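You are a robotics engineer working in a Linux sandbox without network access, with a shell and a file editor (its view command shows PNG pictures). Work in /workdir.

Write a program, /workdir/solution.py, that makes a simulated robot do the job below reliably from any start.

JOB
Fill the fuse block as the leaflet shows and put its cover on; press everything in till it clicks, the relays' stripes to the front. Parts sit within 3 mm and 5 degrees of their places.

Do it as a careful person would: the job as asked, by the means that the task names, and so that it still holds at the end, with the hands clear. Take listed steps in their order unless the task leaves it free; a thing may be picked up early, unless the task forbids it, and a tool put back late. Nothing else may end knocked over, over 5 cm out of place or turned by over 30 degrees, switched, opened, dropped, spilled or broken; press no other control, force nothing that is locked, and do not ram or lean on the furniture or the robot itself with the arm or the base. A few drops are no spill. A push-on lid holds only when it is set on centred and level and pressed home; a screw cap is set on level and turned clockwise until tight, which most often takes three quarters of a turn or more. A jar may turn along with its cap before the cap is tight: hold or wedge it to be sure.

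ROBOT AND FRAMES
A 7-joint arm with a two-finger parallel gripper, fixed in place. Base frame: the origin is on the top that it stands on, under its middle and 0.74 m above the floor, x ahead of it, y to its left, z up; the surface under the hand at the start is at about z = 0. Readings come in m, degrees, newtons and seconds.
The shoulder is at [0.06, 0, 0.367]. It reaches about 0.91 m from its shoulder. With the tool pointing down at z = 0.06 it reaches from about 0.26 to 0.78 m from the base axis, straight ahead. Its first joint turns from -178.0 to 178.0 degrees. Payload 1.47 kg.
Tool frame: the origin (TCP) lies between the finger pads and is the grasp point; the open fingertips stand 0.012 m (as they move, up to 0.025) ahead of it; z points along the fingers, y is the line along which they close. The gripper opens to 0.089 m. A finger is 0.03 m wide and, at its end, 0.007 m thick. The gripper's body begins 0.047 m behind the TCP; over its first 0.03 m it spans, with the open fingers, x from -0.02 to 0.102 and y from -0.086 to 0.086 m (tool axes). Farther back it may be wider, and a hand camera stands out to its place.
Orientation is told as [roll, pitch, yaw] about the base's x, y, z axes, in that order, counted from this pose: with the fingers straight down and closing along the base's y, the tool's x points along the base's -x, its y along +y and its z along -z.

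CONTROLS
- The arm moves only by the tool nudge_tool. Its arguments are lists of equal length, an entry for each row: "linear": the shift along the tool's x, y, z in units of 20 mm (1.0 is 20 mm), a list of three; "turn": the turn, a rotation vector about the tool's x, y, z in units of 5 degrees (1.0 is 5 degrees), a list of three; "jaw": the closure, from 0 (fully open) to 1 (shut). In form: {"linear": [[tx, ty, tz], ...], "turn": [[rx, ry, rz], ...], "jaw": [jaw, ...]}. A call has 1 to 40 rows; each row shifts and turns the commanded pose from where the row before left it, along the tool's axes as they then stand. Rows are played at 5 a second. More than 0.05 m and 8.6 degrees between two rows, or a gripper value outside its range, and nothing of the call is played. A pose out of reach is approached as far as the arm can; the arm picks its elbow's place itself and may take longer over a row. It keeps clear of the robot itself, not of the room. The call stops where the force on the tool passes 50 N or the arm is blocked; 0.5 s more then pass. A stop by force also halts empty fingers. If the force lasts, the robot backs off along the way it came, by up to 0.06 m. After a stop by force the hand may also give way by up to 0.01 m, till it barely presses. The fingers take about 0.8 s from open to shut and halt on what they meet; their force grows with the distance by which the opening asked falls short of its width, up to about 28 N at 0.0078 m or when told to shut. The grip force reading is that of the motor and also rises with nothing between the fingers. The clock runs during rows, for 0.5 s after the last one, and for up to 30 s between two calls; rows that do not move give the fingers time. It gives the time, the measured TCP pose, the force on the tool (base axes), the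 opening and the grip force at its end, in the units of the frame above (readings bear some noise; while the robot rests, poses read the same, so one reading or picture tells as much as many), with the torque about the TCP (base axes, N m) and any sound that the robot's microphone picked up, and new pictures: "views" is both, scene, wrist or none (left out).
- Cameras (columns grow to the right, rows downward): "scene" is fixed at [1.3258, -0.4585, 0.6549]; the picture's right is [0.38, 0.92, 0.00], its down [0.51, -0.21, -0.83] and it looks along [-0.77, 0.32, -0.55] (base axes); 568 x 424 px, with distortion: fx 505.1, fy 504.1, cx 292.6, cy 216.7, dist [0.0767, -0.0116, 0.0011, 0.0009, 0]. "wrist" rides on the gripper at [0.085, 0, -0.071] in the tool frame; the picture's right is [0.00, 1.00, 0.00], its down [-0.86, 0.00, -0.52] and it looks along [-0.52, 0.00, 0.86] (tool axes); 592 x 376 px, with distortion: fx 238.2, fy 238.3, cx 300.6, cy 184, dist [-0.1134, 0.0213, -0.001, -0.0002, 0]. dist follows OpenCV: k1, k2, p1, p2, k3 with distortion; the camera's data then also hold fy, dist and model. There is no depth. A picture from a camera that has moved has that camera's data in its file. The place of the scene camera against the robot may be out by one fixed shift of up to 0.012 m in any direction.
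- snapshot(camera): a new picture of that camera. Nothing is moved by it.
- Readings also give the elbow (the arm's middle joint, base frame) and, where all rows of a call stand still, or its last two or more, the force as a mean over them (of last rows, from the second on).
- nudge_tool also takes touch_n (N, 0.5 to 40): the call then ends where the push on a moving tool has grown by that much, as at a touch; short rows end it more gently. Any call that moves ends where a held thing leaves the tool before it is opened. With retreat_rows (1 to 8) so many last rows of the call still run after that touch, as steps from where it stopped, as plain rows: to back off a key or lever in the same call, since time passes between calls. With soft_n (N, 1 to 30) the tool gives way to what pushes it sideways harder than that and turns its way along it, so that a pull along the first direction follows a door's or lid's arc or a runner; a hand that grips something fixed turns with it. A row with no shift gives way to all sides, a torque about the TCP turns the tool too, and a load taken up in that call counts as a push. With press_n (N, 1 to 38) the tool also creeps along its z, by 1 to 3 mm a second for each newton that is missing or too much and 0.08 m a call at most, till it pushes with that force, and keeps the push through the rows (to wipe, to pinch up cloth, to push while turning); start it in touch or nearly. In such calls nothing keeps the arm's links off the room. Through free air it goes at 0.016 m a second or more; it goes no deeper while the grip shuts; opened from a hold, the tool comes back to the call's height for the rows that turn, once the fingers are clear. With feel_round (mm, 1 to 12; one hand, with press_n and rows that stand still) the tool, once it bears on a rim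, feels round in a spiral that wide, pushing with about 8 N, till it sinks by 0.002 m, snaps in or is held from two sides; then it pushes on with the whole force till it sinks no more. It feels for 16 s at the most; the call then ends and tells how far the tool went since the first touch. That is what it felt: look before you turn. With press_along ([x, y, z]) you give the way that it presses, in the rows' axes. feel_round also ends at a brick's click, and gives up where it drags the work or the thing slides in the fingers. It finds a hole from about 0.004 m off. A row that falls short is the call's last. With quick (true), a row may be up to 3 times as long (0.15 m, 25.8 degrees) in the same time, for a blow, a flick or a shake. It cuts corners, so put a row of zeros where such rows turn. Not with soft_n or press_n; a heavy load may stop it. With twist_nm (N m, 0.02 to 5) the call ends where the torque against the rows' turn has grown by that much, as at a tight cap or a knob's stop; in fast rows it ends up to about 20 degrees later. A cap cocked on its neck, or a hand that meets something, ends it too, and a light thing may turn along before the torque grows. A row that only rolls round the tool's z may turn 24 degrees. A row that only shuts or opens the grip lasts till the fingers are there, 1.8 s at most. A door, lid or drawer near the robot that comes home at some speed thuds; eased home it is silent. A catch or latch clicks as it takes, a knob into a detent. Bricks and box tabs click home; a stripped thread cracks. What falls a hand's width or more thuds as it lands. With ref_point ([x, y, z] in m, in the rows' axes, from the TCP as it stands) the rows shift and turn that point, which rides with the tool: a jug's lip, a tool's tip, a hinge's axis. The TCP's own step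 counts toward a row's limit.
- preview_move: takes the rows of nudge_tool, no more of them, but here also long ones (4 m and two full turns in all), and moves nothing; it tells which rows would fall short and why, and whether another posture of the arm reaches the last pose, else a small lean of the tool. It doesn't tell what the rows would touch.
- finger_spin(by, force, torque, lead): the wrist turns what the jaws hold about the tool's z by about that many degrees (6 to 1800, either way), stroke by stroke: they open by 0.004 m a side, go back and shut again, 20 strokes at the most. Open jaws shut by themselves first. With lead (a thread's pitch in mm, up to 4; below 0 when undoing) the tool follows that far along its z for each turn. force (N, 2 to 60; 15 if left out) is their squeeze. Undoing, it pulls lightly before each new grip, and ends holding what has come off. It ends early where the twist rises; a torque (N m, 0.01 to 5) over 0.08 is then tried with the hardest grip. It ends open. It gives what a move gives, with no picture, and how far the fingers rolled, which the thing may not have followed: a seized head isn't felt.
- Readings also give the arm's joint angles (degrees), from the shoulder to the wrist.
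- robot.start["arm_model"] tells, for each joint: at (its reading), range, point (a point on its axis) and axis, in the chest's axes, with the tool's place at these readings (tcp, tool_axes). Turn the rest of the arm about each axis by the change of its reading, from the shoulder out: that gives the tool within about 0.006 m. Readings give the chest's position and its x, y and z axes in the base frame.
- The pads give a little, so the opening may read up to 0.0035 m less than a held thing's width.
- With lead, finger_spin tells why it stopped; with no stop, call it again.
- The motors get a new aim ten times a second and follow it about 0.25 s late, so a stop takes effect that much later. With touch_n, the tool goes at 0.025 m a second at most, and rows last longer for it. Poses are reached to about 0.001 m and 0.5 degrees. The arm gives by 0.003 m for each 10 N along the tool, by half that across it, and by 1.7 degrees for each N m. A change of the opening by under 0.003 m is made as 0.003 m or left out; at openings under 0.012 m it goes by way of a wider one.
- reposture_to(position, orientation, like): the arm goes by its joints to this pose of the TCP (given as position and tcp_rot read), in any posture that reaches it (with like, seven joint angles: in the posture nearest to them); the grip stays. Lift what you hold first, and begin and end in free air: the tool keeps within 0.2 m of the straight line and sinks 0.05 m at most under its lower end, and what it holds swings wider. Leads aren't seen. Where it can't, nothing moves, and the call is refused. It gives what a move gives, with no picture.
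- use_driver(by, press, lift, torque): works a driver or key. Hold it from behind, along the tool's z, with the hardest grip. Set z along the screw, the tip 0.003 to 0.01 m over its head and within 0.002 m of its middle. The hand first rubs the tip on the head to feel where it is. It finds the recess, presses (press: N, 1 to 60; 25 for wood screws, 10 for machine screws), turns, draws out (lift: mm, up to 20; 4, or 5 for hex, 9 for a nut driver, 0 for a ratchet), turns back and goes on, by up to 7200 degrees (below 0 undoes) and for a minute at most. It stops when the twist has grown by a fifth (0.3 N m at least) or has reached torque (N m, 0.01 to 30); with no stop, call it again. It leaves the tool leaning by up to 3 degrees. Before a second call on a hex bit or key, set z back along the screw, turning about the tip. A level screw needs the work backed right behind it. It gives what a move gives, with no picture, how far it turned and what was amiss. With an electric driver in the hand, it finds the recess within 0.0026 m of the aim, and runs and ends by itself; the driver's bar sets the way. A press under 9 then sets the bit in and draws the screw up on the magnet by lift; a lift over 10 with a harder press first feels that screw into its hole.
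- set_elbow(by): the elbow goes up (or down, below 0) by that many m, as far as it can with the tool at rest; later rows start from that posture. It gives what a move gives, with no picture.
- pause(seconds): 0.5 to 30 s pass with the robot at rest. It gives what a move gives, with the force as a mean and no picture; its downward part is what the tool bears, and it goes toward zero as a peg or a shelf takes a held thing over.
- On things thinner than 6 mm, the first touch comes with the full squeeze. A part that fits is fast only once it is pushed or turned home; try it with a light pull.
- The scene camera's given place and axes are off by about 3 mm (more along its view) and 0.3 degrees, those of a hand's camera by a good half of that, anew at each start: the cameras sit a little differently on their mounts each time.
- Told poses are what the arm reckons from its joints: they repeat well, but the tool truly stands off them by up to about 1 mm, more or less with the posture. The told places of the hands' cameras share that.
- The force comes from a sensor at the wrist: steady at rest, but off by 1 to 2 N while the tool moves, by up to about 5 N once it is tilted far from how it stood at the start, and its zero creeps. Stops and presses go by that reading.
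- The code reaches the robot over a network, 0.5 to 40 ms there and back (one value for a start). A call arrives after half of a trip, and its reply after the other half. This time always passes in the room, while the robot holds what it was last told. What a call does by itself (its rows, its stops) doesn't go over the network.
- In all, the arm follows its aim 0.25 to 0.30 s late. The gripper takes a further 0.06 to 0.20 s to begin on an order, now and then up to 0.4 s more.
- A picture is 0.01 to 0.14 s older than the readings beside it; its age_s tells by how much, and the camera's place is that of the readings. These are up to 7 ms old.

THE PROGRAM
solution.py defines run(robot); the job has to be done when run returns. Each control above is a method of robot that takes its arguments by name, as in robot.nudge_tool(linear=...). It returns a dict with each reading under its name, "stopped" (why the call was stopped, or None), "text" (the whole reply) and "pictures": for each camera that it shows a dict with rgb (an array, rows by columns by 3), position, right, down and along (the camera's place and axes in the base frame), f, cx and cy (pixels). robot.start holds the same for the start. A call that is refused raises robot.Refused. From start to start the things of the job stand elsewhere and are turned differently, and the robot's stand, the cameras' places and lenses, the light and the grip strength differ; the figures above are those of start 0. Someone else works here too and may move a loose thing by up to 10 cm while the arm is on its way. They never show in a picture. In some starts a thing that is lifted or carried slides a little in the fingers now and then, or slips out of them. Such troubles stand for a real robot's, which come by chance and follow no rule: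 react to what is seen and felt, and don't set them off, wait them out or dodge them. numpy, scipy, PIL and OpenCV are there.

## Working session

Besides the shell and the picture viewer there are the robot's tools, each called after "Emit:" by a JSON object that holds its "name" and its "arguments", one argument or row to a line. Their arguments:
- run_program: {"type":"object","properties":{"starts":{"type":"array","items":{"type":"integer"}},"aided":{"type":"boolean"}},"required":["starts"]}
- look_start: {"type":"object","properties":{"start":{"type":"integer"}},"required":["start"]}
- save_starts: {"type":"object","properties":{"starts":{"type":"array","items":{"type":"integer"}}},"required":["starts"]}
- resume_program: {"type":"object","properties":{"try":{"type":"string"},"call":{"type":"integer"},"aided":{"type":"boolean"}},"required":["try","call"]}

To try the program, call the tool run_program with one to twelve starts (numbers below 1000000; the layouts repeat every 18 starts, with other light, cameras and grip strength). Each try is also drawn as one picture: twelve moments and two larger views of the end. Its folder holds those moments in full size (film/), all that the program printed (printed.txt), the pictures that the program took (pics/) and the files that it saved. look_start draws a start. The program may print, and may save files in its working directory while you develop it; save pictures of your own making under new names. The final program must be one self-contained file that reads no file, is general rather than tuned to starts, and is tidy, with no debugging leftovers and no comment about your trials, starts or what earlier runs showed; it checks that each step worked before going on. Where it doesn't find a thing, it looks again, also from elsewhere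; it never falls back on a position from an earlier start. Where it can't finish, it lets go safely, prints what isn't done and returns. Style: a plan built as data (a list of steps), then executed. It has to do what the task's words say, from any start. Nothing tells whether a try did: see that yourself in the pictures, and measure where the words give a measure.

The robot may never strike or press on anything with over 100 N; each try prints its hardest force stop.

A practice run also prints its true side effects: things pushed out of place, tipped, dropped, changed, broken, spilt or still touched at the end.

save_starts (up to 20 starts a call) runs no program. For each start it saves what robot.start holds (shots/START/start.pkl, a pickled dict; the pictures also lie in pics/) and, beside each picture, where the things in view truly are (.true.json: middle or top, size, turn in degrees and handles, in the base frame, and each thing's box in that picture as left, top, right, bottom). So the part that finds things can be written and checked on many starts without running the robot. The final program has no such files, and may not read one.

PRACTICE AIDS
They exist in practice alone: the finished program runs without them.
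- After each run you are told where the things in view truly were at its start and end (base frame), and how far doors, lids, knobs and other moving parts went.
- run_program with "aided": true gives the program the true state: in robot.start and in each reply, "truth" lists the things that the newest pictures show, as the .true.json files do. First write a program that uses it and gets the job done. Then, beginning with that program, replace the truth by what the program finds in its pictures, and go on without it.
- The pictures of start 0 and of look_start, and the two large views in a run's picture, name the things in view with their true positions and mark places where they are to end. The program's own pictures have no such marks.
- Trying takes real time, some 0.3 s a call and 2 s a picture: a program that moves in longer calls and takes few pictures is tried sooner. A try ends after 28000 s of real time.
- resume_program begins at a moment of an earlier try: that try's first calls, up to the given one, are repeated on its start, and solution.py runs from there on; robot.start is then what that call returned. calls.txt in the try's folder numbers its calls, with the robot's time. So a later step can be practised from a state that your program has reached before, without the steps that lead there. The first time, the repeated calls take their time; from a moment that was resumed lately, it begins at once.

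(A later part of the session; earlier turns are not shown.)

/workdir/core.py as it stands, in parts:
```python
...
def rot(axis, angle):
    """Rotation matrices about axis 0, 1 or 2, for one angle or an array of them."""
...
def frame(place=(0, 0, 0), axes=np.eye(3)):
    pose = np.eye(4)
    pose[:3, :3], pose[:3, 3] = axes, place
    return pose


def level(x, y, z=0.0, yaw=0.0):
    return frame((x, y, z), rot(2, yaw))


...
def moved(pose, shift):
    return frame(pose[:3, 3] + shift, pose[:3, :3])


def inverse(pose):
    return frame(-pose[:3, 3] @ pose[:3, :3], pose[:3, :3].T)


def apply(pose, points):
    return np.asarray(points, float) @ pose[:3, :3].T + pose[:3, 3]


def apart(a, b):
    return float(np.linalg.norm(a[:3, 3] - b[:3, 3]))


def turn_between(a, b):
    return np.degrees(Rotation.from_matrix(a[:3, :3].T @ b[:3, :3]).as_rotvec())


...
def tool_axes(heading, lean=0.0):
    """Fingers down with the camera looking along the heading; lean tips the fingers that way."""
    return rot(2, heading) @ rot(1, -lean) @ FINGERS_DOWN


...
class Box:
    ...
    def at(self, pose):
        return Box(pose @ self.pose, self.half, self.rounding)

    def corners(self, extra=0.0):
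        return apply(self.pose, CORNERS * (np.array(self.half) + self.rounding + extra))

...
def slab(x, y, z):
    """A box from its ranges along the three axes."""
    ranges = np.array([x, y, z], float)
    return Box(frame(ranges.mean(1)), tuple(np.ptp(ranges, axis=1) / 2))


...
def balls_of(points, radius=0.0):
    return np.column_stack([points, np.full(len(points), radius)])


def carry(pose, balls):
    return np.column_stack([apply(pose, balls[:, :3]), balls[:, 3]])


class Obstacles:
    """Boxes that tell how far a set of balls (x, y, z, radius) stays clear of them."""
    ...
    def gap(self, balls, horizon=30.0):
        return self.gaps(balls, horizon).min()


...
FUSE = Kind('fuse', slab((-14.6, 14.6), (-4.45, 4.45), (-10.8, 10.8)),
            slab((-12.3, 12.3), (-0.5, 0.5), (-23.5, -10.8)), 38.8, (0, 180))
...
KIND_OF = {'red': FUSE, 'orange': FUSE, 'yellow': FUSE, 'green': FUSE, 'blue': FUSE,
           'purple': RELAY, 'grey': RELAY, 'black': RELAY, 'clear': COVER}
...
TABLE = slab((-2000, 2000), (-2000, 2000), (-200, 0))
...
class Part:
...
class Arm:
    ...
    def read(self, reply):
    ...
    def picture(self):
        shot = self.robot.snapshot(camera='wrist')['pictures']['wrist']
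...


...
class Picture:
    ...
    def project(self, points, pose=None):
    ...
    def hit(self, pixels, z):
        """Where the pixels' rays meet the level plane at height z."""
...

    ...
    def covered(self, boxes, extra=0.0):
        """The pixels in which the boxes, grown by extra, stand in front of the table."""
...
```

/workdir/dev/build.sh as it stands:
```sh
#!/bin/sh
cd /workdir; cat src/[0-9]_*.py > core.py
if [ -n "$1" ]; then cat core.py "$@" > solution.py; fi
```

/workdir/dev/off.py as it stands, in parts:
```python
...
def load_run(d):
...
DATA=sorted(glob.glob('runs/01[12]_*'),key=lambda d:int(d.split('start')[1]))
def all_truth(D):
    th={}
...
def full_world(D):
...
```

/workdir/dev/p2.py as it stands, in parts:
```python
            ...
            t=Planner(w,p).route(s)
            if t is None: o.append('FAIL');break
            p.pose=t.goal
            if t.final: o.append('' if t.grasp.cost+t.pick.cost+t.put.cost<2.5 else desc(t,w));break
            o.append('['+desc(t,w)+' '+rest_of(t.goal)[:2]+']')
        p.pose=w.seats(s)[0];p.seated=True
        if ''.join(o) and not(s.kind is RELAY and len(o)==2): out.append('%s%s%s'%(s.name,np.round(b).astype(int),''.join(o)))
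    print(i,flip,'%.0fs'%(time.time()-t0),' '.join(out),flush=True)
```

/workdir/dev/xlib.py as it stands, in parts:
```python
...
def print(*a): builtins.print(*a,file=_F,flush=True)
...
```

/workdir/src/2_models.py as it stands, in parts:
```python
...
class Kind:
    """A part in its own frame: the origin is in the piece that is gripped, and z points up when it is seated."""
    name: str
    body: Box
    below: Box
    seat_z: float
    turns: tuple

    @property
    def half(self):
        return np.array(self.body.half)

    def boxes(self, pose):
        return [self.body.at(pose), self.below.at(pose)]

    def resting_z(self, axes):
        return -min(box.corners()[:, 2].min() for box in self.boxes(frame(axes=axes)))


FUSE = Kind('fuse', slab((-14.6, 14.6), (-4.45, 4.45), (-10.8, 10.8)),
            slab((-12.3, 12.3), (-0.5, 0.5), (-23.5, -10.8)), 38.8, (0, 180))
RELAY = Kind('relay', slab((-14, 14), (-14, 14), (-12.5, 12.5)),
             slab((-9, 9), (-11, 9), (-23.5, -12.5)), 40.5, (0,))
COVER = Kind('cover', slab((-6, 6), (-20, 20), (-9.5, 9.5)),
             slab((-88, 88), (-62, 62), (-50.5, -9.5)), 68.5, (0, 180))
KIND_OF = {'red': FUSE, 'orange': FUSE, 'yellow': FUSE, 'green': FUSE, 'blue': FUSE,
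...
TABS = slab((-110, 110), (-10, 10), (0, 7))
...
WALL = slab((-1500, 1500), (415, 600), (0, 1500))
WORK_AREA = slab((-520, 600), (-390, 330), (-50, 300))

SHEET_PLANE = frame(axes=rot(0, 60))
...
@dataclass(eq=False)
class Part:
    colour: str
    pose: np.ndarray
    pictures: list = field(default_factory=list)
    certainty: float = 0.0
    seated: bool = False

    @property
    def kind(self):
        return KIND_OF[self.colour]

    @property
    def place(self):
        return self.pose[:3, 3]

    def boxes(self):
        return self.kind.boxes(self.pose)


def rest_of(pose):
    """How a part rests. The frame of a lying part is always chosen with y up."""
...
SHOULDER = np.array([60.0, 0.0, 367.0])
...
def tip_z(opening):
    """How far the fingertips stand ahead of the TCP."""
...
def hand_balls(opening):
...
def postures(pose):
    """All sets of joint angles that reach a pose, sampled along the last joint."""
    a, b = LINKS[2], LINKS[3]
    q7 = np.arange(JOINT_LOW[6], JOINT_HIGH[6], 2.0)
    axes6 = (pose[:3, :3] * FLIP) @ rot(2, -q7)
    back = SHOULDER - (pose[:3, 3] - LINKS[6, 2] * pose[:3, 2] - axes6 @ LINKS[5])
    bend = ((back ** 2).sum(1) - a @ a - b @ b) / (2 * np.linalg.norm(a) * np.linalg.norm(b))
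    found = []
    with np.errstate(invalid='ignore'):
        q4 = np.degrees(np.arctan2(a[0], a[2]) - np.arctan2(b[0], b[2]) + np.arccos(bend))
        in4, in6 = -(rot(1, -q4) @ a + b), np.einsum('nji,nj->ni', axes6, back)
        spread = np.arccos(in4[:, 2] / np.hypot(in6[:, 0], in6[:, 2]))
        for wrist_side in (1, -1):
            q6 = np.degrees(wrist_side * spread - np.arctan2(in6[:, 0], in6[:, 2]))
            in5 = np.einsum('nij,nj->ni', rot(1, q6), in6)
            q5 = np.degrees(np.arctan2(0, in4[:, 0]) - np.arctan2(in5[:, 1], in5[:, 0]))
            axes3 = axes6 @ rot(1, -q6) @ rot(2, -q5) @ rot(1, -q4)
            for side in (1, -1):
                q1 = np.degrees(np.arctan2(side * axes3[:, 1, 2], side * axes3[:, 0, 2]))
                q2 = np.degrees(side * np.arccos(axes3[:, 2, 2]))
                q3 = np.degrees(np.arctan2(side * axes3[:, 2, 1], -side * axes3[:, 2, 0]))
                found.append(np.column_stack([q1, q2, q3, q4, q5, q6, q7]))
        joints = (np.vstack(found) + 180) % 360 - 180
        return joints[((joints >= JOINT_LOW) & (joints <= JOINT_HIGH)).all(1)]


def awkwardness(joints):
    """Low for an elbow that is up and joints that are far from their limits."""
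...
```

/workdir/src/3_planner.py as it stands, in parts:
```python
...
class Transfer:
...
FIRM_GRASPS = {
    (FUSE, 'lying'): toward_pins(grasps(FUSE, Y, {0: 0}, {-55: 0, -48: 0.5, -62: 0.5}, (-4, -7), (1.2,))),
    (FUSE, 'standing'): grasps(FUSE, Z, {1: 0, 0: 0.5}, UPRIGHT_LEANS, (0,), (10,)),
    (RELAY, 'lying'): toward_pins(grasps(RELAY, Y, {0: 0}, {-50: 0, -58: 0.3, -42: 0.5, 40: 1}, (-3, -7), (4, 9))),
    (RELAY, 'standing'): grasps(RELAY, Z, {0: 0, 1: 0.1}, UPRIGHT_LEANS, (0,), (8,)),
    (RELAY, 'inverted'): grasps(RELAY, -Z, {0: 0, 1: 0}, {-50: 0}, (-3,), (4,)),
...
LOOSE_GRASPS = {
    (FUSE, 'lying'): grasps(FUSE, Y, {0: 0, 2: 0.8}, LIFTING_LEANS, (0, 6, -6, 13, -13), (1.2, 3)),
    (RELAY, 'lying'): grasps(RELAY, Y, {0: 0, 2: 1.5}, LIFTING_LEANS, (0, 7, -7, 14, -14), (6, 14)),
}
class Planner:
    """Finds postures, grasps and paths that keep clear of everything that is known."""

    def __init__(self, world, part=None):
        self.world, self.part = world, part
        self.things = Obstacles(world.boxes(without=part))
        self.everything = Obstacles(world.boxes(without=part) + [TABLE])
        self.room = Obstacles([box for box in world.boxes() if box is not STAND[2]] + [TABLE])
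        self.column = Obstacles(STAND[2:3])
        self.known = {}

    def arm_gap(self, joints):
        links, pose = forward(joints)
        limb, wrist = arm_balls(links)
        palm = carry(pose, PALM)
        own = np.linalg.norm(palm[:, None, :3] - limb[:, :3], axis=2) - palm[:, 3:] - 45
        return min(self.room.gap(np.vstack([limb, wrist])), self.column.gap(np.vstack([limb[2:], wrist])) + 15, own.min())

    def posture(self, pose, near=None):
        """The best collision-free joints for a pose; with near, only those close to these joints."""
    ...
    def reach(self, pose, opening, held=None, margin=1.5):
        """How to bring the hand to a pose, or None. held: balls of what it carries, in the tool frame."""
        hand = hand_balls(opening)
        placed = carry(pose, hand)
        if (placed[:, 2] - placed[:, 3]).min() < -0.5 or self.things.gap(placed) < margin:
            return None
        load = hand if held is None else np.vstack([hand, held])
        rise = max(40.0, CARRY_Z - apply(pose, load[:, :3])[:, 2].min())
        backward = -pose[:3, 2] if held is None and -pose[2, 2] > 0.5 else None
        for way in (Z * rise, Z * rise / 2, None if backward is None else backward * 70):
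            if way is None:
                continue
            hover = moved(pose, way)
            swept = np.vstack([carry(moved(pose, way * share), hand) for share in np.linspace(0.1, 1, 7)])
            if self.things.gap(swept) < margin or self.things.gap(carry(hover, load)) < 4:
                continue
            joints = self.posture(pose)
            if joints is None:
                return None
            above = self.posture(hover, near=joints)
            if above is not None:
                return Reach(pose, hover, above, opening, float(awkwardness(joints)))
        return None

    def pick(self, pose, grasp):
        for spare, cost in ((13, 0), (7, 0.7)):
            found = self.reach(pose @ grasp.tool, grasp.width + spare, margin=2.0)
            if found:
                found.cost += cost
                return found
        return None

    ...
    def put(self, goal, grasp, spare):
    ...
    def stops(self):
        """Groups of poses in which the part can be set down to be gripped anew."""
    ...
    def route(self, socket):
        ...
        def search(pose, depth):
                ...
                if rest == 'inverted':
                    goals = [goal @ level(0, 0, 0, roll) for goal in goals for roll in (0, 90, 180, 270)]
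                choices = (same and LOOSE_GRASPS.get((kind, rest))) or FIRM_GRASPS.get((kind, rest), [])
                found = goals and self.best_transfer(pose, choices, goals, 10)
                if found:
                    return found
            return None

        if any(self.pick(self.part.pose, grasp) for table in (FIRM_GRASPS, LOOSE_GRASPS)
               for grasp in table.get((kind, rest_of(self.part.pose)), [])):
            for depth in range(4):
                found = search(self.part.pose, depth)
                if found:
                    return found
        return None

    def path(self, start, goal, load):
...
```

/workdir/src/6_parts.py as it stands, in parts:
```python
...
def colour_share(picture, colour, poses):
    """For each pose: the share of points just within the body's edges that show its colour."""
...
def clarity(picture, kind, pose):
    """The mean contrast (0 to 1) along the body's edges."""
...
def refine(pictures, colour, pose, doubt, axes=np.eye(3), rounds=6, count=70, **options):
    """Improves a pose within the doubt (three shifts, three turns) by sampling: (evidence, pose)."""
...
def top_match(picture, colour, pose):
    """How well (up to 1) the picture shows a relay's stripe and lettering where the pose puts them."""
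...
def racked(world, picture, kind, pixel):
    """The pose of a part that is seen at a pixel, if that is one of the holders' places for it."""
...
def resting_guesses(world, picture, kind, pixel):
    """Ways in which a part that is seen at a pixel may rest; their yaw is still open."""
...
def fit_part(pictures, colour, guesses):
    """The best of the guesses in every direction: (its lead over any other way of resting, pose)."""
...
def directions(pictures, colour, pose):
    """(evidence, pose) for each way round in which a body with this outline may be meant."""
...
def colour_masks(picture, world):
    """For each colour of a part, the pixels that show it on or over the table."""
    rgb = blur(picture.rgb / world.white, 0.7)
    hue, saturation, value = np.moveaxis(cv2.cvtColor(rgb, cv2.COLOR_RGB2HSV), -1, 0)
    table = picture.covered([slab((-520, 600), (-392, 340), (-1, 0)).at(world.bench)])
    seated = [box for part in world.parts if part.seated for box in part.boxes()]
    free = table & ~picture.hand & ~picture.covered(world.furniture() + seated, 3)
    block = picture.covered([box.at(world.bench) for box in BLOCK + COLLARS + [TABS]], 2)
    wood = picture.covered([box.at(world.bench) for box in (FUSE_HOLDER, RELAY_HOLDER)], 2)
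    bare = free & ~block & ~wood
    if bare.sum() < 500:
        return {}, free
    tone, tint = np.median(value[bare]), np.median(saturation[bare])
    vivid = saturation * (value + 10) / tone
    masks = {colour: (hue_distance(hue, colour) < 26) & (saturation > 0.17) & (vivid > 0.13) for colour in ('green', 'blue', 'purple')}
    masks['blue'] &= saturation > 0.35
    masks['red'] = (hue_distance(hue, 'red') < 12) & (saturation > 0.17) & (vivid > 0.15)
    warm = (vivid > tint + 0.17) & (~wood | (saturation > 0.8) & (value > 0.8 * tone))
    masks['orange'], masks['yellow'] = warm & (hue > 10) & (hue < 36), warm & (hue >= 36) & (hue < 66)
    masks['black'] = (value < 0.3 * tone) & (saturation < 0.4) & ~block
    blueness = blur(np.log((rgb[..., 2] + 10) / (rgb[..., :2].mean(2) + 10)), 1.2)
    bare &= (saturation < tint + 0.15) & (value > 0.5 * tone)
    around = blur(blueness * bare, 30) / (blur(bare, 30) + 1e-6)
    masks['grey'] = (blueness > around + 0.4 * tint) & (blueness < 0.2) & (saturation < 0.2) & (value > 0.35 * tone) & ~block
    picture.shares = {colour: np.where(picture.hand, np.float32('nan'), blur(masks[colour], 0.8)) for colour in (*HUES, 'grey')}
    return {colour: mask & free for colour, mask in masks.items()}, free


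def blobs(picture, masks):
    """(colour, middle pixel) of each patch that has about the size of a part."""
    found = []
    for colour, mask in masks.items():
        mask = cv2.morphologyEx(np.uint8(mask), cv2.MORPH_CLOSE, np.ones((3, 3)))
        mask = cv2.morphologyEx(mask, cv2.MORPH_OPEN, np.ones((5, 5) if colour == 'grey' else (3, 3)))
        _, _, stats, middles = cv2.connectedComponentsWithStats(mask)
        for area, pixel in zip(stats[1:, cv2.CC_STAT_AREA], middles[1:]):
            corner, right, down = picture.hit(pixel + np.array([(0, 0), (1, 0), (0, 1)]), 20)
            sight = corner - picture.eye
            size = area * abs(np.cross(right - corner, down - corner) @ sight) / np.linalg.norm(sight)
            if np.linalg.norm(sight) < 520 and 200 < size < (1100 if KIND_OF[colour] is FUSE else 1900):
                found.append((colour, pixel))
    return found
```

```bash
cd /workdir && export OMP_NUM_THREADS=1 OPENBLAS_NUM_THREADS=1; (python3 dev/p2.py 0 1 2 3 4 5 6 7 8 > v/p2a.txt & python3 dev/p2.py 9 10 11 12 13 14 15 16 17 > v/p2b.txt; wait); cat v/p2a.txt v/p2b.txt | cut -c1-330
```

```text
0 0 1s R1[250  -5][w28 l0 c0.0/0.0/0.0 ly][w28 l-50 c0.0/0.4/0.0 st] F2[-120    1][w34 l-0 c0.9/0.0/0.0 ly] F3[-343  124][w34 l35 c1.2/0.3/0.0 ly] F4[-30  86][w34 l-0 c1.1/0.0/0.0 ly] F5[ 39 137][w29 l-0 c0.0/0.0/0.0 ly] F7[  74 -133][w29 l0 c0.0/0.0/0.0 ly]
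0 180 2s R1[256 -15][w28 l0 c0.0/0.0/0.0 ly][w28 l-50 c0.0/0.4/0.0 st] F2[-114   13][w34 l-0 c0.9/0.0/0.0 ly] F3[-341  136][w34 l35 c1.2/0.3/0.0 ly] F4[-18  82][w34 l-0 c1.1/0.0/0.0 ly] F5[ 43 149][w29 l0 c0.0/0.0/0.0 ly] F7[  66 -123][w29 l0 c0.0/0.0/0.0 ly] F8[-67 141][w29 l0 c0.0/0.0/0.0 ly]
1 0 1s F2[113  56]FAIL F6[ 36 -90][w34 l-0 c0.8/0.1/0.0 ly] F8[-241 -103][w29 l0 c0.0/0.0/0.0 ly]
1 180 3s R1[ 119 -186][w28 l20 c0.2/0.1/0.0 ly][w28 l-50 c0.0/1.5/0.0 st] F2[122  47]FAIL F3[ -27 -158][w29 l0 c0.0/0.0/0.0 ly] F5[-178  188][w29 l0 c0.4/0.0/0.0 ly] F6[ 23 -90][w34 l-0 c0.8/0.1/0.0 ly] F7[-314  -82][w29 l0 c0.0/0.0/0.0 ly]
2 0 1s R2[101  79][w28 l-20 c0.3/0.0/0.1 ly][w28 l-50 c0.0/0.2/0.0 st] F1[  0 105][w29 l-20 c0.2/0.4/0.1 ly] F4[-167  155][w29 l0 c0.0/0.7/0.0 ly] F6[  -6 -126][w29 l0 c0.0/0.0/0.0 ly] F7[  86 -122][w29 l0 c0.0/0.0/0.0 ly] F8[114 -23][w34 l-20 c1.1/0.0/0.0 ly] block[356 -10]FAIL
2 180 2s R2[111  79][w28 l0 c0.0/0.5/0.0 ly][w28 l-50 c0.0/0.2/0.0 st] F1[-12 101][w29 l20 c0.3/0.7/0.0 ly] F2[-90  96][w29 l-20 c0.3/0.3/0.1 ly] F3[ -52 -229][w29 l0 c0.0/0.4/0.0 ly] F4[-179  161][w29 l0 c0.0/0.0/0.0 ly] F5[-294  176][w29 l-20 c0.2/0.5/0.0 ly] F7[  98 -128][w29 l0 c0.0/0.3/0.0 ly] F8[114 -11][w34 l-0 c1.1/0.5/0
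3 0 1s F1[-178  148][w34 l-0 c0.8/0.3/0.0 ly] F2[-337   49][w34 l-50 c1.4/0.6/0.1 ly] F4[-209 -104][w29 l0 c0.0/0.3/0.0 ly] F8[ 19 128][w29 l0 c0.0/0.0/0.0 ly]
3 180 1s R2[ 94 111][w28 l0 c0.0/0.3/0.0 ly][w28 l-50 c0.0/0.1/0.0 st] F1[-166  144][w34 l-0 c0.8/0.3/0.0 ly] F3[-243  196][w29 l0 c0.1/0.6/0.0 ly] F5[  68 -128][w29 l0 c0.0/0.1/0.0 ly] F6[-71 106][w29 l0 c0.0/0.0/0.0 ly] F7[ -63 -123][w29 l0 c0.0/0.0/0.0 ly] F8[ 25 116][w29 l0 c0.0/0.0/0.0 ly]
4 0 1s R1[ 154 -184][w28 l-0 c0.1/0.1/0.0 ly][w28 l-50 c0.0/1.0/0.0 st] F1[ 83 123][w29 l0 c0.0/0.1/0.0 ly] F2[  80 -112][w29 l0 c0.0/0.0/0.0 ly] F3[-92 105][w29 l0 c0.0/0.0/0.0 ly] F8[-222  241][w29 l35 c0.4/0.8/0.0 ly]
4 180 1s F2[ 80 -99][w29 l0 c0.0/0.0/0.0 ly] F3[-102  112][w29 l0 c0.0/0.0/0.0 ly] F4[ -58 -101][w29 l0 c0.0/0.0/0.0 ly]
5 0 2s R1[ 98 -92][w28 l0 c0.1/0.7/0.0 ly][w28 l-50 c0.0/0.1/0.0 st] F1[-275  -90][w29 l20 c0.2/0.7/0.0 ly] F3[-120  -12][w29 l20 c0.5/0.8/0.0 ly] F4[-38 120][w29 l0 c0.0/0.0/0.0 ly] F5[-305  217][w34 l-50 c1.4/0.8/0.1 ly] F7[-98 108][w29 l0 c0.0/0.0/0.0 ly] F8[ 99 107][w29 l0 c0.0/0.0/0.0 ly]
5 180 1s F3[-118  -24][w34 l-0 c0.9/0.0/0.0 ly] F4[-42 108][w29 l0 c0.0/0.0/0.0 ly] F5[-317  211][w34 l-50 c1.4/0.8/0.1 ly] F7[-110  110][w29 l0 c0.0/0.0/0.0 ly] F8[ 99 119][w29 l0 c0.0/0.0/0.0 ly]
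6 0 2s R2[141 134][w28 l-20 c0.5/0.6/0.1 ly][w28 l-50 c0.0/0.2/0.0 st] F2[-367  -14][w29 l0 c0.0/0.0/0.0 ly] F4[-310  114][w29 l0 c0.0/0.4/0.0 ly] F5[-120  -75][w29 l0 c0.0/0.0/0.0 ly] F6[-113   26][w34 l-0 c1.1/0.2/0.0 ly] F8[-132   95][w29 l-0 c0.1/0.0/0.0 ly]
6 180 2s R1[ 158 -155][w28 l-50 c1.0/1.3/0.2 ly][w28 l-50 c0.0/1.2/0.0 st] R2[145 144][w28 l0 c0.1/0.0/0.0 ly][w28 l-50 c0.0/0.5/0.0 st] F3[-42 154][w29 l0 c0.0/0.0/0.0 ly] F4[-302  104][w29 l0 c0.0/0.0/0.0 ly] F5[-132  -71]w29 l-48 c0.5/1.8/0.8 F6[-107   38][w34 l-0 c1.1/0.2/0.0 ly] F8[-120   91][w29 l0 c0.0/0.0/0.0 ly]
7 0 0s F2[-119  -27][w29 l20 c0.3/0.8/0.0 ly] F4[  11 -115][w29 l0 c0.0/0.0/0.0 ly]
7 180 1s F1[ 55 114][w29 l0 c0.0/0.0/0.0 ly] F2[-131  -27][w29 l0 c0.0/0.2/0.0 ly] F6[  92 -142][w29 l0 c0.0/0.0/0.0 ly] F8[-293  -35][w29 l35 c0.8/0.8/0.0 ly]
8 0 1s F1[  11 -167][w29 l0 c0.0/0.0/0.0 ly] F4[-227  194][w29 l-20 c0.2/0.5/0.0 ly] F7[ 26 112][w29 l0 c0.0/0.3/0.0 ly] F8[ -68 -101][w29 l0 c0.0/0.0/0.0 ly] block[ 333 -162]FAIL
8 180 0s F5[-345   20][w34 l20 c1.0/0.5/0.0 ly] F6[ -55 -168][w29 l0 c0.0/0.0/0.0 ly] block[ 333 -162]FAIL
9 0 1s F1[102 135][w29 l0 c0.0/0.0/0.0 ly] F2[-133   13][w34 l-0 c1.1/0.4/0.0 ly] F5[-85 122][w29 l0 c0.0/0.0/0.0 ly] F7[-182  142][w34 l-0 c1.1/0.2/0.0 ly]
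9 180 1s F1[108 145][w29 l0 c0.0/0.0/0.0 ly] F2[-139    1][w34 l-0 c1.1/0.4/0.0 ly] F3[-277 -196][w29 l20 c0.2/0.1/0.0 ly] F5[-81 134][w29 l0 c0.0/0.0/0.0 ly] F7[-172  148][w29 l0 c0.3/0.1/0.0 ly]
10 0 3s R2[159 146][w28 l20 c0.4/0.6/0.0 ly][w28 l40 c1.0/0.8/0.2 st] F3[-69 -98][w29 l0 c0.0/0.0/0.0 ly] F4[-325   48][w29 l0 c0.0/0.3/0.0 ly] F5[-5 92][w34 l-0 c0.8/0.0/0.0 ly] F8[ 109 -108][w29 l-20 c0.2/0.4/0.1 ly]
10 180 2s R2[170 142][w36 l-20 c1.8/0.7/0.1 ly][w28 l-50 c0.0/0.4/0.0 st] F5[ 7 95][w34 l-0 c0.8/0.0/0.0 ly] F6[-116  152][w29 l0 c0.0/0.0/0.0 ly] F8[104 -96][w29 l-20 c0.2/0.3/0.1 ly]
11 0 2s F1[-320   38][w29 l0 c0.0/0.0/0.0 ly] F2[-240  231]FAIL F3[-293 -128][w29 l0 c0.0/0.0/0.0 ly] F4[-11 101]w29 l-48 c0.6/1.9/1.3 F5[-111  -77][w29 l-0 c0.1/0.0/0.0 ly] F6[   8 -139][w29 l0 c0.0/0.0/0.0 ly] F8[-66 122][w29 l0 c0.0/0.0/0.0 ly]
11 180 2s F2[-248  241]FAIL F4[-1 93][w29 l35 c0.9/0.7/0.0 ly]w29 l-55 c0.1/1.6/1.2 F7[-232 -116][w29 l0 c0.0/0.0/0.0 ly] F8[-70 110][w29 l0 c0.0/0.0/0.0 ly]
12 0 1s R1[ 129 -153][w28 l0 c0.0/0.0/0.0 ly][w28 l-50 c0.0/0.2/0.0 st] F2[ 35 134][w29 l0 c0.0/0.0/0.0 ly] F4[-41 110][w29 l0 c0.0/0.0/0.0 ly] F5[-118  -22][w29 l20 c0.2/0.5/0.0 ly] F6[ 85 105][w29 l0 c0.0/0.0/0.0 ly] F7[-106  161][w29 l0 c0.0/0.1/0.0 ly]
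12 180 1s F4[-31 118][w29 l0 c0.0/0.3/0.0 ly] F6[ 97 107][w29 l0 c0.0/0.1/0.0 ly] F8[-201 -210][w29 l0 c0.0/0.6/0.0 ly]
13 0 2s R1[ 119 -116][w28 l0 c0.0/0.4/0.0 ly][w28 l-50 c0.0/0.4/0.0 st] R2[241 142][w36 l20 c1.7/0.4/0.0 ly][w28 l-50 c0.0/0.4/0.0 st] F1[ -55 -116][w29 l0 c0.0/0.0/0.0 ly] F3[-14 137][w29 l0 c0.0/0.0/0.0 ly] F6[  22 -158][w29 l0 c0.0/0.0/0.0 ly] F7[106 152][w29 l0 c0.0/0.0/0.0 ly] F8[-191  243][w29 l0 c0.0/0.0/0.0 ly] block[354
13 180 1s R2[243 132][w36 l-20 c1.7/0.0/0.1 ly][w28 l-50 c0.0/0.6/0.0 st] F3[-20 127][w29 l0 c0.0/0.0/0.0 ly] F6[  30 -168][w29 l0 c0.0/0.0/0.0 ly] block[354  21]FAIL
14 0 2s R2[118 163][w28 l0 c0.0/0.0/0.0 ly][w28 l-50 c0.0/0.2/0.0 st] F1[-248 -134][w29 l0 c0.0/0.0/0.0 ly] F4[-112  186][w29 l0 c0.0/0.0/0.0 ly] F5[ -42 -121][w29 l0 c0.0/0.0/0.0 ly] F8[-190  156][w29 l0 c0.0/0.0/0.0 ly]
14 180 1s F2[  9 159][w29 l0 c0.0/0.0/0.0 ly] F6[-308  -55][w29 l0 c0.0/0.0/0.0 ly] F7[-317   67][w29 l0 c0.0/0.0/0.0 ly] F8[-194  168][w29 l0 c0.0/0.0/0.0 ly]
15 0 1s F1[-29 137][w29 l-0 c0.0/0.0/0.0 ly] F2[-101   97][w29 l-20 c0.2/0.6/0.0 ly] F4[-142 -121][w29 l0 c0.0/0.0/0.0 ly] F5[-118  153][w29 l0 c0.0/0.2/0.0 ly] F6[-116  -27]FAIL F7[-222  174][w29 l20 c0.2/0.5/0.0 ly]
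15 180 2s F1[-31 149][w29 l0 c0.0/0.0/0.0 ly] F2[-88  97][w29 l-20 c0.3/0.5/0.0 ly] F5[-116  140][w29 l-0 c0.0/0.2/0.0 ly] F6[-110  -16]FAIL F7[-221  187][w29 l20 c0.2/0.4/0.0 ly]
16 0 1s F1[ 12 132][w29 l0 c0.0/0.0/0.0 ly] F2[-138   21][w29 l-20 c0.5/1.1/0.0 ly] F5[  -7 -130][w29 l0 c0.0/0.0/0.0 ly] F6[-145  134][w29 l-20 c0.3/0.2/0.0 ly] F8[-114  -67][w29 l0 c0.0/0.0/0.0 ly] block[344  72]FAIL
16 180 1s F1[ 12 144][w29 l0 c0.0/0.0/0.0 ly] F2[-128   13][w29 l-20 c0.2/1.1/0.0 ly] F4[-341 -103]w29 l-55 c0.1/2.7/0.1 F6[-149  146][w29 l0 c0.0/0.0/0.0 ly] block[344  72]FAIL
17 0 3s F2[-195  137][w29 l-20 c0.3/0.2/0.1 ly] F3[-136   67][w29 l35 c0.7/0.8/0.0 ly][w29 l-55 c0.1/1.4/0.1 st] F4[-375   -9][w29 l-55 c0.1/0.5/0.1 st] F7[-345  -84][w29 l0 c0.0/0.7/0.0 ly] F8[-285  171][w29 l0 c0.0/0.0/0.0 ly]
17 180 4s F2[-199  149][w29 l0 c0.0/0.0/0.0 ly] F3[-128   77][w29 l0 c0.3/0.7/0.0 ly][w29 l-55 c0.1/0.2/0.1 st] F4[-385   -1][w29 l0 c0.0/0.1/0.0 ly][w29 l-55 c0.1/1.2/0.1 st] F5[-292   10][w29 l20 c0.6/0.8/0.0 ly] F6[-50 123][w29 l0 c0.0/0.0/0.0 ly] F8[-273  169][w29 l0 c0.0/0.0/0.0 ly]
```

```bash
cd /workdir && python3 - <<'E'
s=open('src/2_models.py').read()
s=s.replace("""    seat_z: float
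    turns: tuple
""","""    seat_z: float
    entry: float
    turns: tuple
""").replace('''in the piece that is gripped, and z points up when it is seated."""''','''in the piece that is gripped, and z points up when it is seated.

    entry is how far it stands over its seat when it rests beside its slots.
    """''')
s=s.replace("38.8, (0, 180))","38.8, 12.7, (0, 180))").replace("40.5, (0,))","40.5, 11.0, (0,))").replace("68.5, (0, 180))","68.5, 10.0, (0, 180))")
s=s.replace("WORK_AREA = slab((-520, 600), (-390, 330), (-50, 300))\n","WORK_TOP = slab((-560, 640), (-385, 380), (-1, 0))\n")
s=s.replace('''class Part:
    colour: str
    pose: np.ndarray
    pictures: list = field(default_factory=list)
    certainty: float = 0.0
    seated: bool = False
''','''class Part:
    """A loose part. range is the distance from which its pose was measured."""
    colour: str
    pose: np.ndarray
    range: float = np.inf
    sightings: int = 1
    leaning: bool = False
    seated: bool = False
''')
open('src/2_models.py','w').write(s)

s=open('src/3_planner.py').read()
s=s.replace('''    def __init__(self, world, part=None):
        self.world, self.part = world, part
''','''    def __init__(self, world, part=None, margin=2.0):
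        self.world, self.part, self.margin = world, part, margin
''')
s=s.replace('''        return min(self.room.gap(np.vstack([limb, wrist])), self.column.gap(np.vstack([limb[2:], wrist])) + 15, own.min())
''','''        shoulder = np.linalg.norm(palm[:, :3] - SHOULDER, axis=1) - palm[:, 3] - 95
        return min(self.room.gap(np.vstack([limb, wrist])), self.column.gap(np.vstack([limb[2:], wrist])) + 15,
                   own.min(), shoulder.min(), *(np.abs(joints - barred).max() - 8 for barred in self.world.barred))
''')
s=s.replace("            joints = self.posture(pose)\n            if joints is None:\n","            joints = self.posture(pose)\n            if joints is None or awkwardness(joints) > 3:\n")
s=s.replace("grasp.width + spare, margin=2.0)","grasp.width + spare, margin=self.margin)")
s=s.replace('''        if any(self.pick(self.part.pose, grasp) for table in (FIRM_GRASPS, LOOSE_GRASPS)
               for grasp in table.get((kind, rest_of(self.part.pose)), [])):
            for depth in range(4):
                found = search(self.part.pose, depth)
                if found:
                    return found
        return None
''','''        if self.can_pick(self.part.pose):
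            for depth in range(self.part.leaning, 4):
                found = search(self.part.pose, depth)
                if found:
                    return found
        return None

    def can_pick(self, pose):
        return any(self.pick(pose, grasp) for table in (FIRM_GRASPS, LOOSE_GRASPS)
                   for grasp in table.get((self.part.kind, rest_of(pose)), []))

    def lay_down(self, grasp):
        """How to put the part that is held on the table, or None."""
        for group in self.stops():
            rolls = (0, 90, 180, 270) if self.part.kind is RELAY else self.part.kind.turns
            puts = [(self.put(goal @ level(0, 0, 0, roll), grasp, 10), goal @ level(0, 0, 0, roll))
                    for goal in group for roll in rolls]
            puts = [entry for entry in puts if entry[0]]
            if puts:
                return Transfer(grasp, None, *min(puts, key=lambda entry: entry[0].cost))
        return None

    def touches(self, point, leans, now):
        """Ways to bring the shut fingertips onto a point from above, with the best first."""
        for lean in leans:
            turns = [tool_axes(heading, sign * lean) for heading in range(0, 360, 30) for sign in {np.sign(lean), -np.sign(lean)}]
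            found = [self.reach(frame(point - axes @ (15 * np.sign(axes[2, 0].round(3)) * -1, 0, tip_z(0)), axes), 0) for axes in turns]
            yield from sorted(filter(None, found), key=lambda reach: reach.cost + np.abs(reach.joints - now).max() / 90)

    def drag(self, now):
        """How to slide the part with the fingertips to where it can be gripped: (reach, shift), or None."""
        part, hand = self.part, hand_balls(0)
        shell = balls_of(np.vstack([box.shell(12) for box in part.boxes()]))
        walls = Obstacles([box for box in self.world.boxes(without=part) if box.half != TABS.half])
        least = min(walls.gap(shell) - 1, 6)
        ways = []
        for length, heading in itertools.product((60, 100, 150, 200) if part.kind is COVER else (15, 30, 45, 70), range(0, 360, 15)):
            way = rot(2, heading) @ (length, 0, 0)
            gaps = [walls.gap(shell + (*way * share, 0)) for share in np.linspace(0.1, 1, 10)]
            if min(gaps) >= least and gaps[-1] > 5:
                nearer = -np.linalg.norm(part.place[:2] + way[:2] - SHOULDER[:2]) if part.kind is COVER else 0
                ways.append((gaps[-1] - 0.2 * length + 0.5 * nearer, way))
        for _, way in sorted(ways, key=lambda entry: -entry[0])[:24]:
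            if not self.can_pick(moved(part.pose, way)):
                continue
            point = part.place + Z * (part.kind.half @ np.abs(part.pose[2, :3].round()))
            if part.kind is COVER:
                point = part.place - Z * part.kind.half[2] + 45 * way / np.linalg.norm(way)
            for reach in self.touches(point, (0, 20, 35, 50), now):
                course = [moved(reach.pose, way * share) for share in np.linspace(0, 1, 6)]
                if (self.things.gap(np.vstack([carry(pose, hand) for pose in course + [moved(reach.hover, way)]])) > self.margin
                        and all(self.posture(pose) is not None for pose in course)):
                    return reach, way
        return None
''')
s=s.replace('''            turns = [tool_axes(heading, sign * lean) for heading in range(0, 360, 30) for sign in {np.sign(lean), -np.sign(lean)}]
            found = [self.reach(frame(point - axes @ (15 * np.sign(axes[2, 0].round(3)) * -1, 0, tip_z(0)), axes), 0) for axes in turns]
''','''            found = []
            for heading, angle in itertools.product(range(0, 360, 30), {lean, -lean}):
                axes = tool_axes(heading, angle)
                found.append(self.reach(frame(point - axes @ (15 * np.sign(angle), 0, tip_z(0)), axes), 0))
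''')
open('src/3_planner.py','w').write(s)
s=open('dev/p2.py').read()
s=s.replace("            if t is None: o.append('FAIL');break\n","""            if t is None:
                g=Planner(w,p).drag(np.zeros(7))
                if g is None: o.append('FAIL');break
                o.append('DRAG%s lean%.0f'%(g[1][:2]@w.bench[:2,:2],np.degrees(np.arcsin(-g[0].pose[2,0]))));p.pose=moved(p.pose,g[1]);continue
""").replace("if ''.join(o) and not(s.kind is RELAY and len(o)==2)","if 'DRAG' in ''.join(o) or 'FAIL' in ''.join(o)")
open('dev/p2.py','w').write(s)
E
dev/build.sh;  export OMP_NUM_THREADS=1 OPENBLAS_NUM_THREADS=1; (python3 dev/p2.py 0 1 2 3 4 5 6 7 8 > v/p2a.txt & python3 dev/p2.py 9 10 11 12 13 14 15 16 17 > v/p2b.txt; wait); cat v/p2a.txt v/p2b.txt | grep -E "DRAG|FAIL|Error" | cut -c1-330
```

```text
1 0 1s F2[113  56]DRAG[ 0. 30.] lean-0
1 180 3s F2[122  47]DRAG[ 0. 15.] lean-0[w34 l35 c1.3/0.9/0.0 ly]
2 0 2s block[356 -10]DRAG[-100.  -173.2] lean-35
2 180 2s block[356 -10]DRAG[-100.  -173.2] lean-35
8 0 1s block[ 333 -162]DRAG[-200.    0.] lean-35
8 180 1s block[ 333 -162]DRAG[-200.    0.] lean-35
11 0 4s F2[-240  231]DRAG[-13.    7.5] lean-20[w29 l-20 c0.2/0.0/0.0 ly]
11 180 3s F2[-248  241]DRAG[-10.6  10.6] lean-20[w29 l20 c0.3/0.0/0.0 ly]
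13 0 2s block[354  21]DRAG[-30.  52.] lean-35
13 180 2s block[354  21]DRAG[-30.  52.] lean-35
15 0 2s F6[-116  -27]DRAG[-18.1 -67.6] lean-0
15 180 2s F6[-110  -16]DRAG[-18.1 -67.6] lean-0[w29 l0 c0.0/0.0/0.0 ly]
16 0 1s block[344  72]DRAG[-52.  30.] lean-35
16 180 1s block[344  72]DRAG[-52.  30.] lean-35
```

```bash
cd /workdir && python3 - <<'E'
s=open('src/3_planner.py').read()
s=s.replace("(60, 100, 150, 200)","(60, 100, 140)")
open('src/3_planner.py','w').write(s)
s=open('src/6_parts.py').read()
s=s.replace("picture.covered([slab((-520, 600), (-392, 340), (-1, 0)).at(world.bench)])","picture.covered([WORK_TOP.at(world.bench)])")
old=s[s.index("def blobs("):]
new='''def blobs(picture, masks, free):
    """(colour, middle pixel) of each patch that is seen whole and has about the size of a part."""
    found, rim = [], cv2.dilate(np.uint8(np.pad(~free, 1, constant_values=True)), np.ones((3, 3)))[1:-1, 1:-1] > 0
    for colour, mask in masks.items():
        mask = cv2.morphologyEx(np.uint8(mask), cv2.MORPH_CLOSE, np.ones((5, 5) if colour == 'black' else (3, 3)))
        mask = cv2.morphologyEx(mask, cv2.MORPH_OPEN, np.ones((5, 5) if colour == 'grey' else (3, 3)))
        count, labels, stats, middles = cv2.connectedComponentsWithStats(mask)
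        cut = np.bincount(labels[rim], minlength=count)
        for area, pixel, border in zip(stats[1:, cv2.CC_STAT_AREA], middles[1:], cut[1:]):
            corner, right, down = picture.hit(pixel + np.array([(0, 0), (1, 0), (0, 1)]), 20)
            sight = corner - picture.eye
            size = area * abs(np.cross(right - corner, down - corner) @ sight) / np.linalg.norm(sight)
            if (np.linalg.norm(sight) < min(520, -2 * sight[2]) and border < 0.7 * np.sqrt(area)
                    and 200 < size < (1100 if KIND_OF[colour] is FUSE else 1900)):
                found.append((colour, pixel))
    return found


def convincing(picture, colour, pose):
    """Whether a picture shows a part of that colour at that pose."""
    kind = KIND_OF[colour]
    if kind is RELAY and rest_of(pose) == 'standing':
        return top_match(picture, colour, pose) > 0.5
    share = colour_share(picture, colour, pose[None])[0] if colour in picture.shares else None
    if share is None:
        return clarity(picture, kind, pose) > (0.55 if kind is COVER else 0.62)
    return clarity(picture, kind, pose) > 0.5 and share > (0.5 if colour == 'grey' else 0.4)


def recognise(world, picture, colour, pixel):
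    """The part that a patch of colour belongs to, or None. The cover is known by its black handle."""
    for name in (colour, 'clear') if colour == 'black' else (colour,):
        kind = KIND_OF[name]
        slot = racked(world, picture, kind, pixel)
        if slot is None:
            pose = fit_part([picture], name, resting_guesses(world, picture, kind, pixel))[1]
        else:
            pose = max(directions([picture], name, slot), key=lambda fit: fit[0])[1]
        if convincing(picture, name, pose):
            yield Part(name, pose, np.linalg.norm(picture.eye - pose[:3, 3]))


def in_plain_view(world, picture, free, part):
    pixels = np.round(picture.project(part.kind.body.at(part.pose).corners(6))).astype(int)
    sight = picture.eye - part.place
    if (pixels < 0).any() or (pixels >= free.shape[::-1]).any() or np.linalg.norm(sight) > min(450, 1.5 * sight[2]):
        return False
    line = balls_of(np.linspace(part.place + Z * 5, picture.eye, 60))
    return free[pixels[:, 1], pixels[:, 0]].all() and Obstacles(world.boxes(without=part)).gap(line) > 0


def observe(world, picture, held=None):
    """Brings the list of loose parts up to date with a picture."""
    masks, free = colour_masks(picture, world)
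    unseen = [part for part in world.parts if not part.seated and part is not held]
    hidden = picture.covered(held.kind.boxes(held.pose), 8) if held else False
    for colour, pixel in blobs(picture, masks, free & ~hidden):
        seen = max(recognise(world, picture, colour, pixel), key=lambda part: part.kind is COVER, default=None)
        if seen is None:
            continue
        known = next((part for part in world.parts if part.colour == seen.colour and apart(part.pose, seen.pose) < 20), None)
        if known is None:
            world.parts.append(seen)
        elif known in unseen:
            unseen.remove(known)
            known.sightings += 1
            if seen.range < known.range or apart(known.pose, seen.pose) > 8 and seen.range < 300:
                known.pose, known.range, known.leaning = seen.pose, seen.range, False
    for part in unseen:
        if masks and in_plain_view(world, picture, free & ~hidden, part):
            pose = refine([picture], part.colour, part.pose, (1, 1, 0, 0, 0, 2), rounds=3)[1]
            if part.sightings < 2 or clarity(picture, part.kind, pose) < 0.58:
                world.parts.remove(part)
    covers = Obstacles([part.boxes()[1] for part in world.parts if part.kind is COVER] + [TABLE])
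    world.parts[:] = [part for part in world.parts if part.seated or part.kind is COVER or part is held
                      or covers.gap(balls_of([part.place])) > 0]


def measure(world, pictures, part):
    """Fits a part to close pictures, and tells whether the way it rests is beyond doubt."""
    pixel = pictures[0].project(part.place)
    slot = racked(world, pictures[0], part.kind, pixel)
    if slot is not None:
        fits = sorted(directions(pictures, part.colour, slot), key=lambda fit: -fit[0])
        part.pose, part.leaning = fits[0][1], False
        return True
    lead, pose = fit_part(pictures, part.colour, resting_guesses(world, pictures[0], part.kind, pixel))
    merit, part.pose = refine(pictures, part.colour, pose, (0.7, 0.7, 0, 0, 0, 1.5), pins=part.kind is FUSE)
    shell = balls_of(np.vstack([box.shell(8) for box in part.boxes()]))
    crowded = Obstacles(world.boxes(without=part)).gap(shell) < 3
    part.leaning, part.range = bool(part.place[2] > 20 and rest_of(part.pose) == 'lying'), 0.0
    if crowded and len(pictures) > 1 and part.kind is not COVER:
        tilted, pose = max((refine(pictures, part.colour, moved(part.pose, Z * rise), (1.5, 1.5, 2, 10, 10, 4), rounds=9, count=140)
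                            for rise in (0, 3, 7)), key=lambda fit: fit[0])
        if tilted > merit + 2 and (pose[2, 3] > part.place[2] + 1.5 or np.linalg.norm(turn_between(part.pose, pose)) > 8):
            part.pose, part.leaning = pose, True
    return lead > 2.5 and not crowded


'''
s=s.replace(old,new)
s=s.replace('''    """The part that a patch of colour belongs to, or None. The cover is known by its black handle."""''','''    """The parts that a patch of colour may belong to. The cover is known by its black handle."""''')
open('src/6_parts.py','w').write(s)
E
cat > dev/d7.py <<'E'
from off import *
from multiprocessing import Pool
MID={FUSE:-6.35,RELAY:-5.5,COVER:-20.5}
def one(d):
    D=load_run(d);w=full_world(D);T=[t for t in all_truth(D) if 'leaflet' not in t['name'] and 'tape' not in t['name']]
    C=np.array([np.array(t['centre'])*1e3 for t in T]);t0=time.time()
    for p in D['pictures']:
        if p.tag!='close': observe(w,p)
    o=[];used=set()
    for q in w.parts:
        e=np.linalg.norm(C-apply(q.pose,(0,0,MID[q.kind])),axis=1);i=e.argmin()
        if e[i]<20: used.add(i)
        if e[i]>4 or q.sightings<2: o.append('%s n%d e%.0f %s'%(q.colour,q.sightings,e[i],rest_of(q.pose)[:2])+(str(apply(inverse(w.bench),q.place)) if e[i]>20 else ''))
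    o+=['MISSING %s %s'%(T[i]['name'],apply(inverse(w.bench),C[i])) for i in range(len(T)) if i not in used]
    o.append('\n    ')
    cl=[p for p in D['pictures'] if p.tag=='close']
    for i,t in enumerate(T):
        ps=[p for p in cl if np.linalg.norm(p.project(C[i])-(300,150))<45 and np.linalg.norm(p.eye-C[i])<270]
        if not ps: continue
        for p in ps: observe(w,p)
        q=min(w.parts,key=lambda q:np.linalg.norm(q.place-C[i]));sure=measure(w,ps[:2],q)
        e=apply(q.pose,(0,0,MID[q.kind]))-C[i]
        o.append('%s[%d] %s%s%s%s'%(q.colour,len(ps),e,' sure'*sure,(' LEAN%.0f'%np.degrees(np.arccos(q.pose[2,1])))*q.leaning,' (true lean)'*(q.kind is FUSE and t['foot_top_z'][1]>.0105)))
    return '%d %d parts %.0fs '%(D['start'],len(w.parts),time.time()-t0)+'; '.join(o)
if __name__=='__main__':
    with Pool(2) as pl: print('\n'.join(pl.map(one,DATA)))
E
dev/build.sh; export OMP_NUM_THREADS=1 OPENBLAS_NUM_THREADS=1; python3 dev/d7.py
```

```text
multiprocessing.pool.RemoteTraceback: 
"""
Traceback (most recent call last):
  File "/workdir/dev/d7.py", line 21, in one
    q=min(w.parts,key=lambda q:np.linalg.norm(q.place-C[i]));sure=measure(w,ps[:2],q)
ValueError: min() iterable argument is empty
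"""

The above exception was the direct cause of the following exception:

Traceback (most recent call last):
  File "/workdir/dev/d7.py", line 26, in <module>
    with Pool(2) as pl: print('\n'.join(pl.map(one,DATA)))
                                        ~~~~~~^^^^^^^^^^
ValueError: min() iterable argument is empty
```

```bash
cd /workdir && python3 - <<'E'
s=open('src/6_parts.py').read()
s=s.replace('''    hidden = picture.covered(held.kind.boxes(held.pose), 8) if held else False
    for colour, pixel in blobs(picture, masks, free & ~hidden):''','''    for colour, pixel in blobs(picture, masks, free):''')
s=s.replace("free & ~hidden","free").replace("def observe(world, picture, held=None):","def observe(world, picture):").replace(" and part is not held]","]")
s=s.replace('''part.seated or part.kind is COVER or part is held
                      or covers''','''part.seated or part.kind is COVER or covers''')
open('src/6_parts.py','w').write(s)
E
dev/build.sh; export OMP_NUM_THREADS=1 OPENBLAS_NUM_THREADS=1; python3 dev/d7.py
```

```text
multiprocessing.pool.RemoteTraceback: 
"""
Traceback (most recent call last):
  File "/workdir/dev/d7.py", line 23, in one
    o.append('%s[%d] %s%s%s%s'%(q.colour,len(ps),e,' sure'*sure,(' LEAN%.0f'%np.degrees(np.arccos(q.pose[2,1])))*q.leaning,' (true lean)'*(q.kind is FUSE and t['foot_top_z'][1]>.0105)))
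                                                   ~~~~~~~^~~~~
TypeError: can't multiply sequence by non-int of type 'numpy.bool'
"""

The above exception was the direct cause of the following exception:

Traceback (most recent call last):
  File "/workdir/dev/d7.py", line 26, in <module>
    with Pool(2) as pl: print('\n'.join(pl.map(one,DATA)))
                                        ~~~~~~^^^^^^^^^^
TypeError: can't multiply sequence by non-int of type 'numpy.bool'
```

```bash
cd /workdir && sed -i "s/' sure'\*sure/' sure'*int(sure)/" dev/d7.py; export OMP_NUM_THREADS=1 OPENBLAS_NUM_THREADS=1; python3 dev/d7.py
```

```text
0 11 parts 7s clear n1 e0 st; 
    ; blue[2] [-0.   0.3 -0. ] LEAN19 (true lean); grey[2] [-0.4 -0.3  0. ] sure; clear[1] [ -3.2 -57.3   5. ]; clear[1] [0.6 0.3 0. ] sure
1 13 parts 8s clear n1 e0 st; 
    ; blue[2] [-0.3  1.   0.5] sure; orange[1] [0.3 0.7 0.5] sure; grey[2] [-0.8  1.1  0. ] sure; purple[1] [-0.6  0.4  0.1] sure; clear[1] [-0.1  0.5  0. ] sure
2 12 parts 11s clear n1 e31 st[148.5  13.1  50.5]; MISSING blade fuse [113.7 -17.4   6. ]; MISSING plug-in relay [106.1  78.6  14. ]; MISSING plug-in relay [174.9  29.4  25. ]; 
    ; blue[2] [-0.1 -0.   0.5] sure; grey[2] [0.4 0.9 0. ] sure; purple[2] [-0.2  0.7  0. ] sure; black[1] [0.1 0.6 0. ] sure; clear[1] [ 0.4 -0.2 -0. ] sure
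4 12 parts 9s grey n3 e11 ly; purple n1 e0 st; black n1 e1 st; 
    ; yellow[1] [0.2 0.1 0.5] sure; grey[2] [ 0.2 -0.   0. ] sure; purple[1] [ 0.4  0.3 -0.1] sure; clear[1] [0.  0.2 0. ] sure
5 12 parts 10s yellow n6 e4 ly; grey n3 e6 ly; clear n1 e22 st[153.9  28.2  50.4]; MISSING blade fuse [ 98.7 113.7   3.9]; MISSING plug-in relay [174.8  93.1  24.9]; MISSING plug-in relay [175.1  31.1  24.9]; 
    ; blue[2] [0.4 0.  0.5] sure; yellow[2] [-0.2  0.9 -0. ] LEAN18 (true lean); grey[2] [-0.2  0.2  0. ] sure; clear[1] [ -4.1 -57.1   5. ]; clear[1] [-0.9  0.5  0. ] sure
6 12 parts 8s blue n1 e2 ly; 
    ; red[2] [ 0.3 -0.2  0.5] sure; green[2] [0.  0.4 0.5] sure; grey[2] [ 0.7 -0.1  0. ] sure; black[1] [ 0.2 -0.3  0. ] sure; clear[1] [0.3 0.2 0. ] sure
9 12 parts 10s MISSING plug-in relay [174.1  92.4  24.9]; 
    ; blue[2] [ 0.6 -0.4  0.1] LEAN15; grey[2] [ 0.9 -2.2  0. ] sure; purple[1] [ 0.9 -0.4  0.1] sure; clear[1] [ 0.1 -0.5  0. ] sure
10 12 parts 4s blue n1 e1 ly; orange n1 e2 ly; 
    ; green[2] [0.2 0.  0.5] sure; grey[1] [ 0.2 -0.8  0.1] sure; clear[1] [0.1 0.3 0. ] sure
11 12 parts 7s 
    ; red[2] [0.7 0.3 0.5] sure; grey[1] [-0.3  0.2 -0.1] sure; purple[2] [ 0.8 -0.2  0. ] sure; clear[1] [ 0.1 -0.3 -0. ] sure
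12 11 parts 8s green n1 e12 ly; clear n1 e1 st; 
    ; red[2] [ 0.2 -0.6 -0.1] LEAN25 (true lean); grey[2] [-0.1 -0.3  0. ] sure; clear[1] [-57.7   2.3   5. ]; clear[1] [-0.3 -0.6  0. ]
13 12 parts 7s grey n4 e11 ly; 
    ; grey[2] [-0.3  0.1  0. ] sure; black[1] [ 0.3 -0.1  0.1] sure; clear[1] [-0.1  0.2  0. ]
14 12 parts 6s purple n8 e11 ly; green n6 e12 ly; clear n1 e0 st; 
    ; yellow[1] [0.1 0.3 0.5] sure; grey[1] [ 0.3 -0.6 -0.1] sure; clear[1] [ 0.  -0.5  0. ]
15 12 parts 7s clear n1 e2 st; purple n1 e1 st; black n1 e1 st; 
    ; grey[2] [0.3 0.6 0. ] sure; purple[1] [ 0.5  0.6 -0.1] sure; clear[1] [-0.2  1.   0. ] sure
16 10 parts 7s clear n1 e29 st[151.2  14.   50.4]; MISSING plug-in relay [174.8 -31.6  24.9]; MISSING plug-in relay [174.7  92.4  24.9]; MISSING plug-in relay [174.7  30.4  24.9]; 
    ; blue[2] [-0.1 -0.2  0.5]; orange[2] [-0.1  0.3  0.5] sure; grey[1] [ 0.2 -0.4  0.1] sure; clear[1] [0.4 0.1 0. ] sure
17 10 parts 4s green n2 e4 ly; black n1 e21 ly[163.6 -30.9  14.2]; clear n1 e3 st; 
    ; yellow[2] [-0.2  0.6  0.5] sure; black[1] [ 1.3  0.4 -0.2] sure; clear[1] [0.9 0.1 0. ]
```

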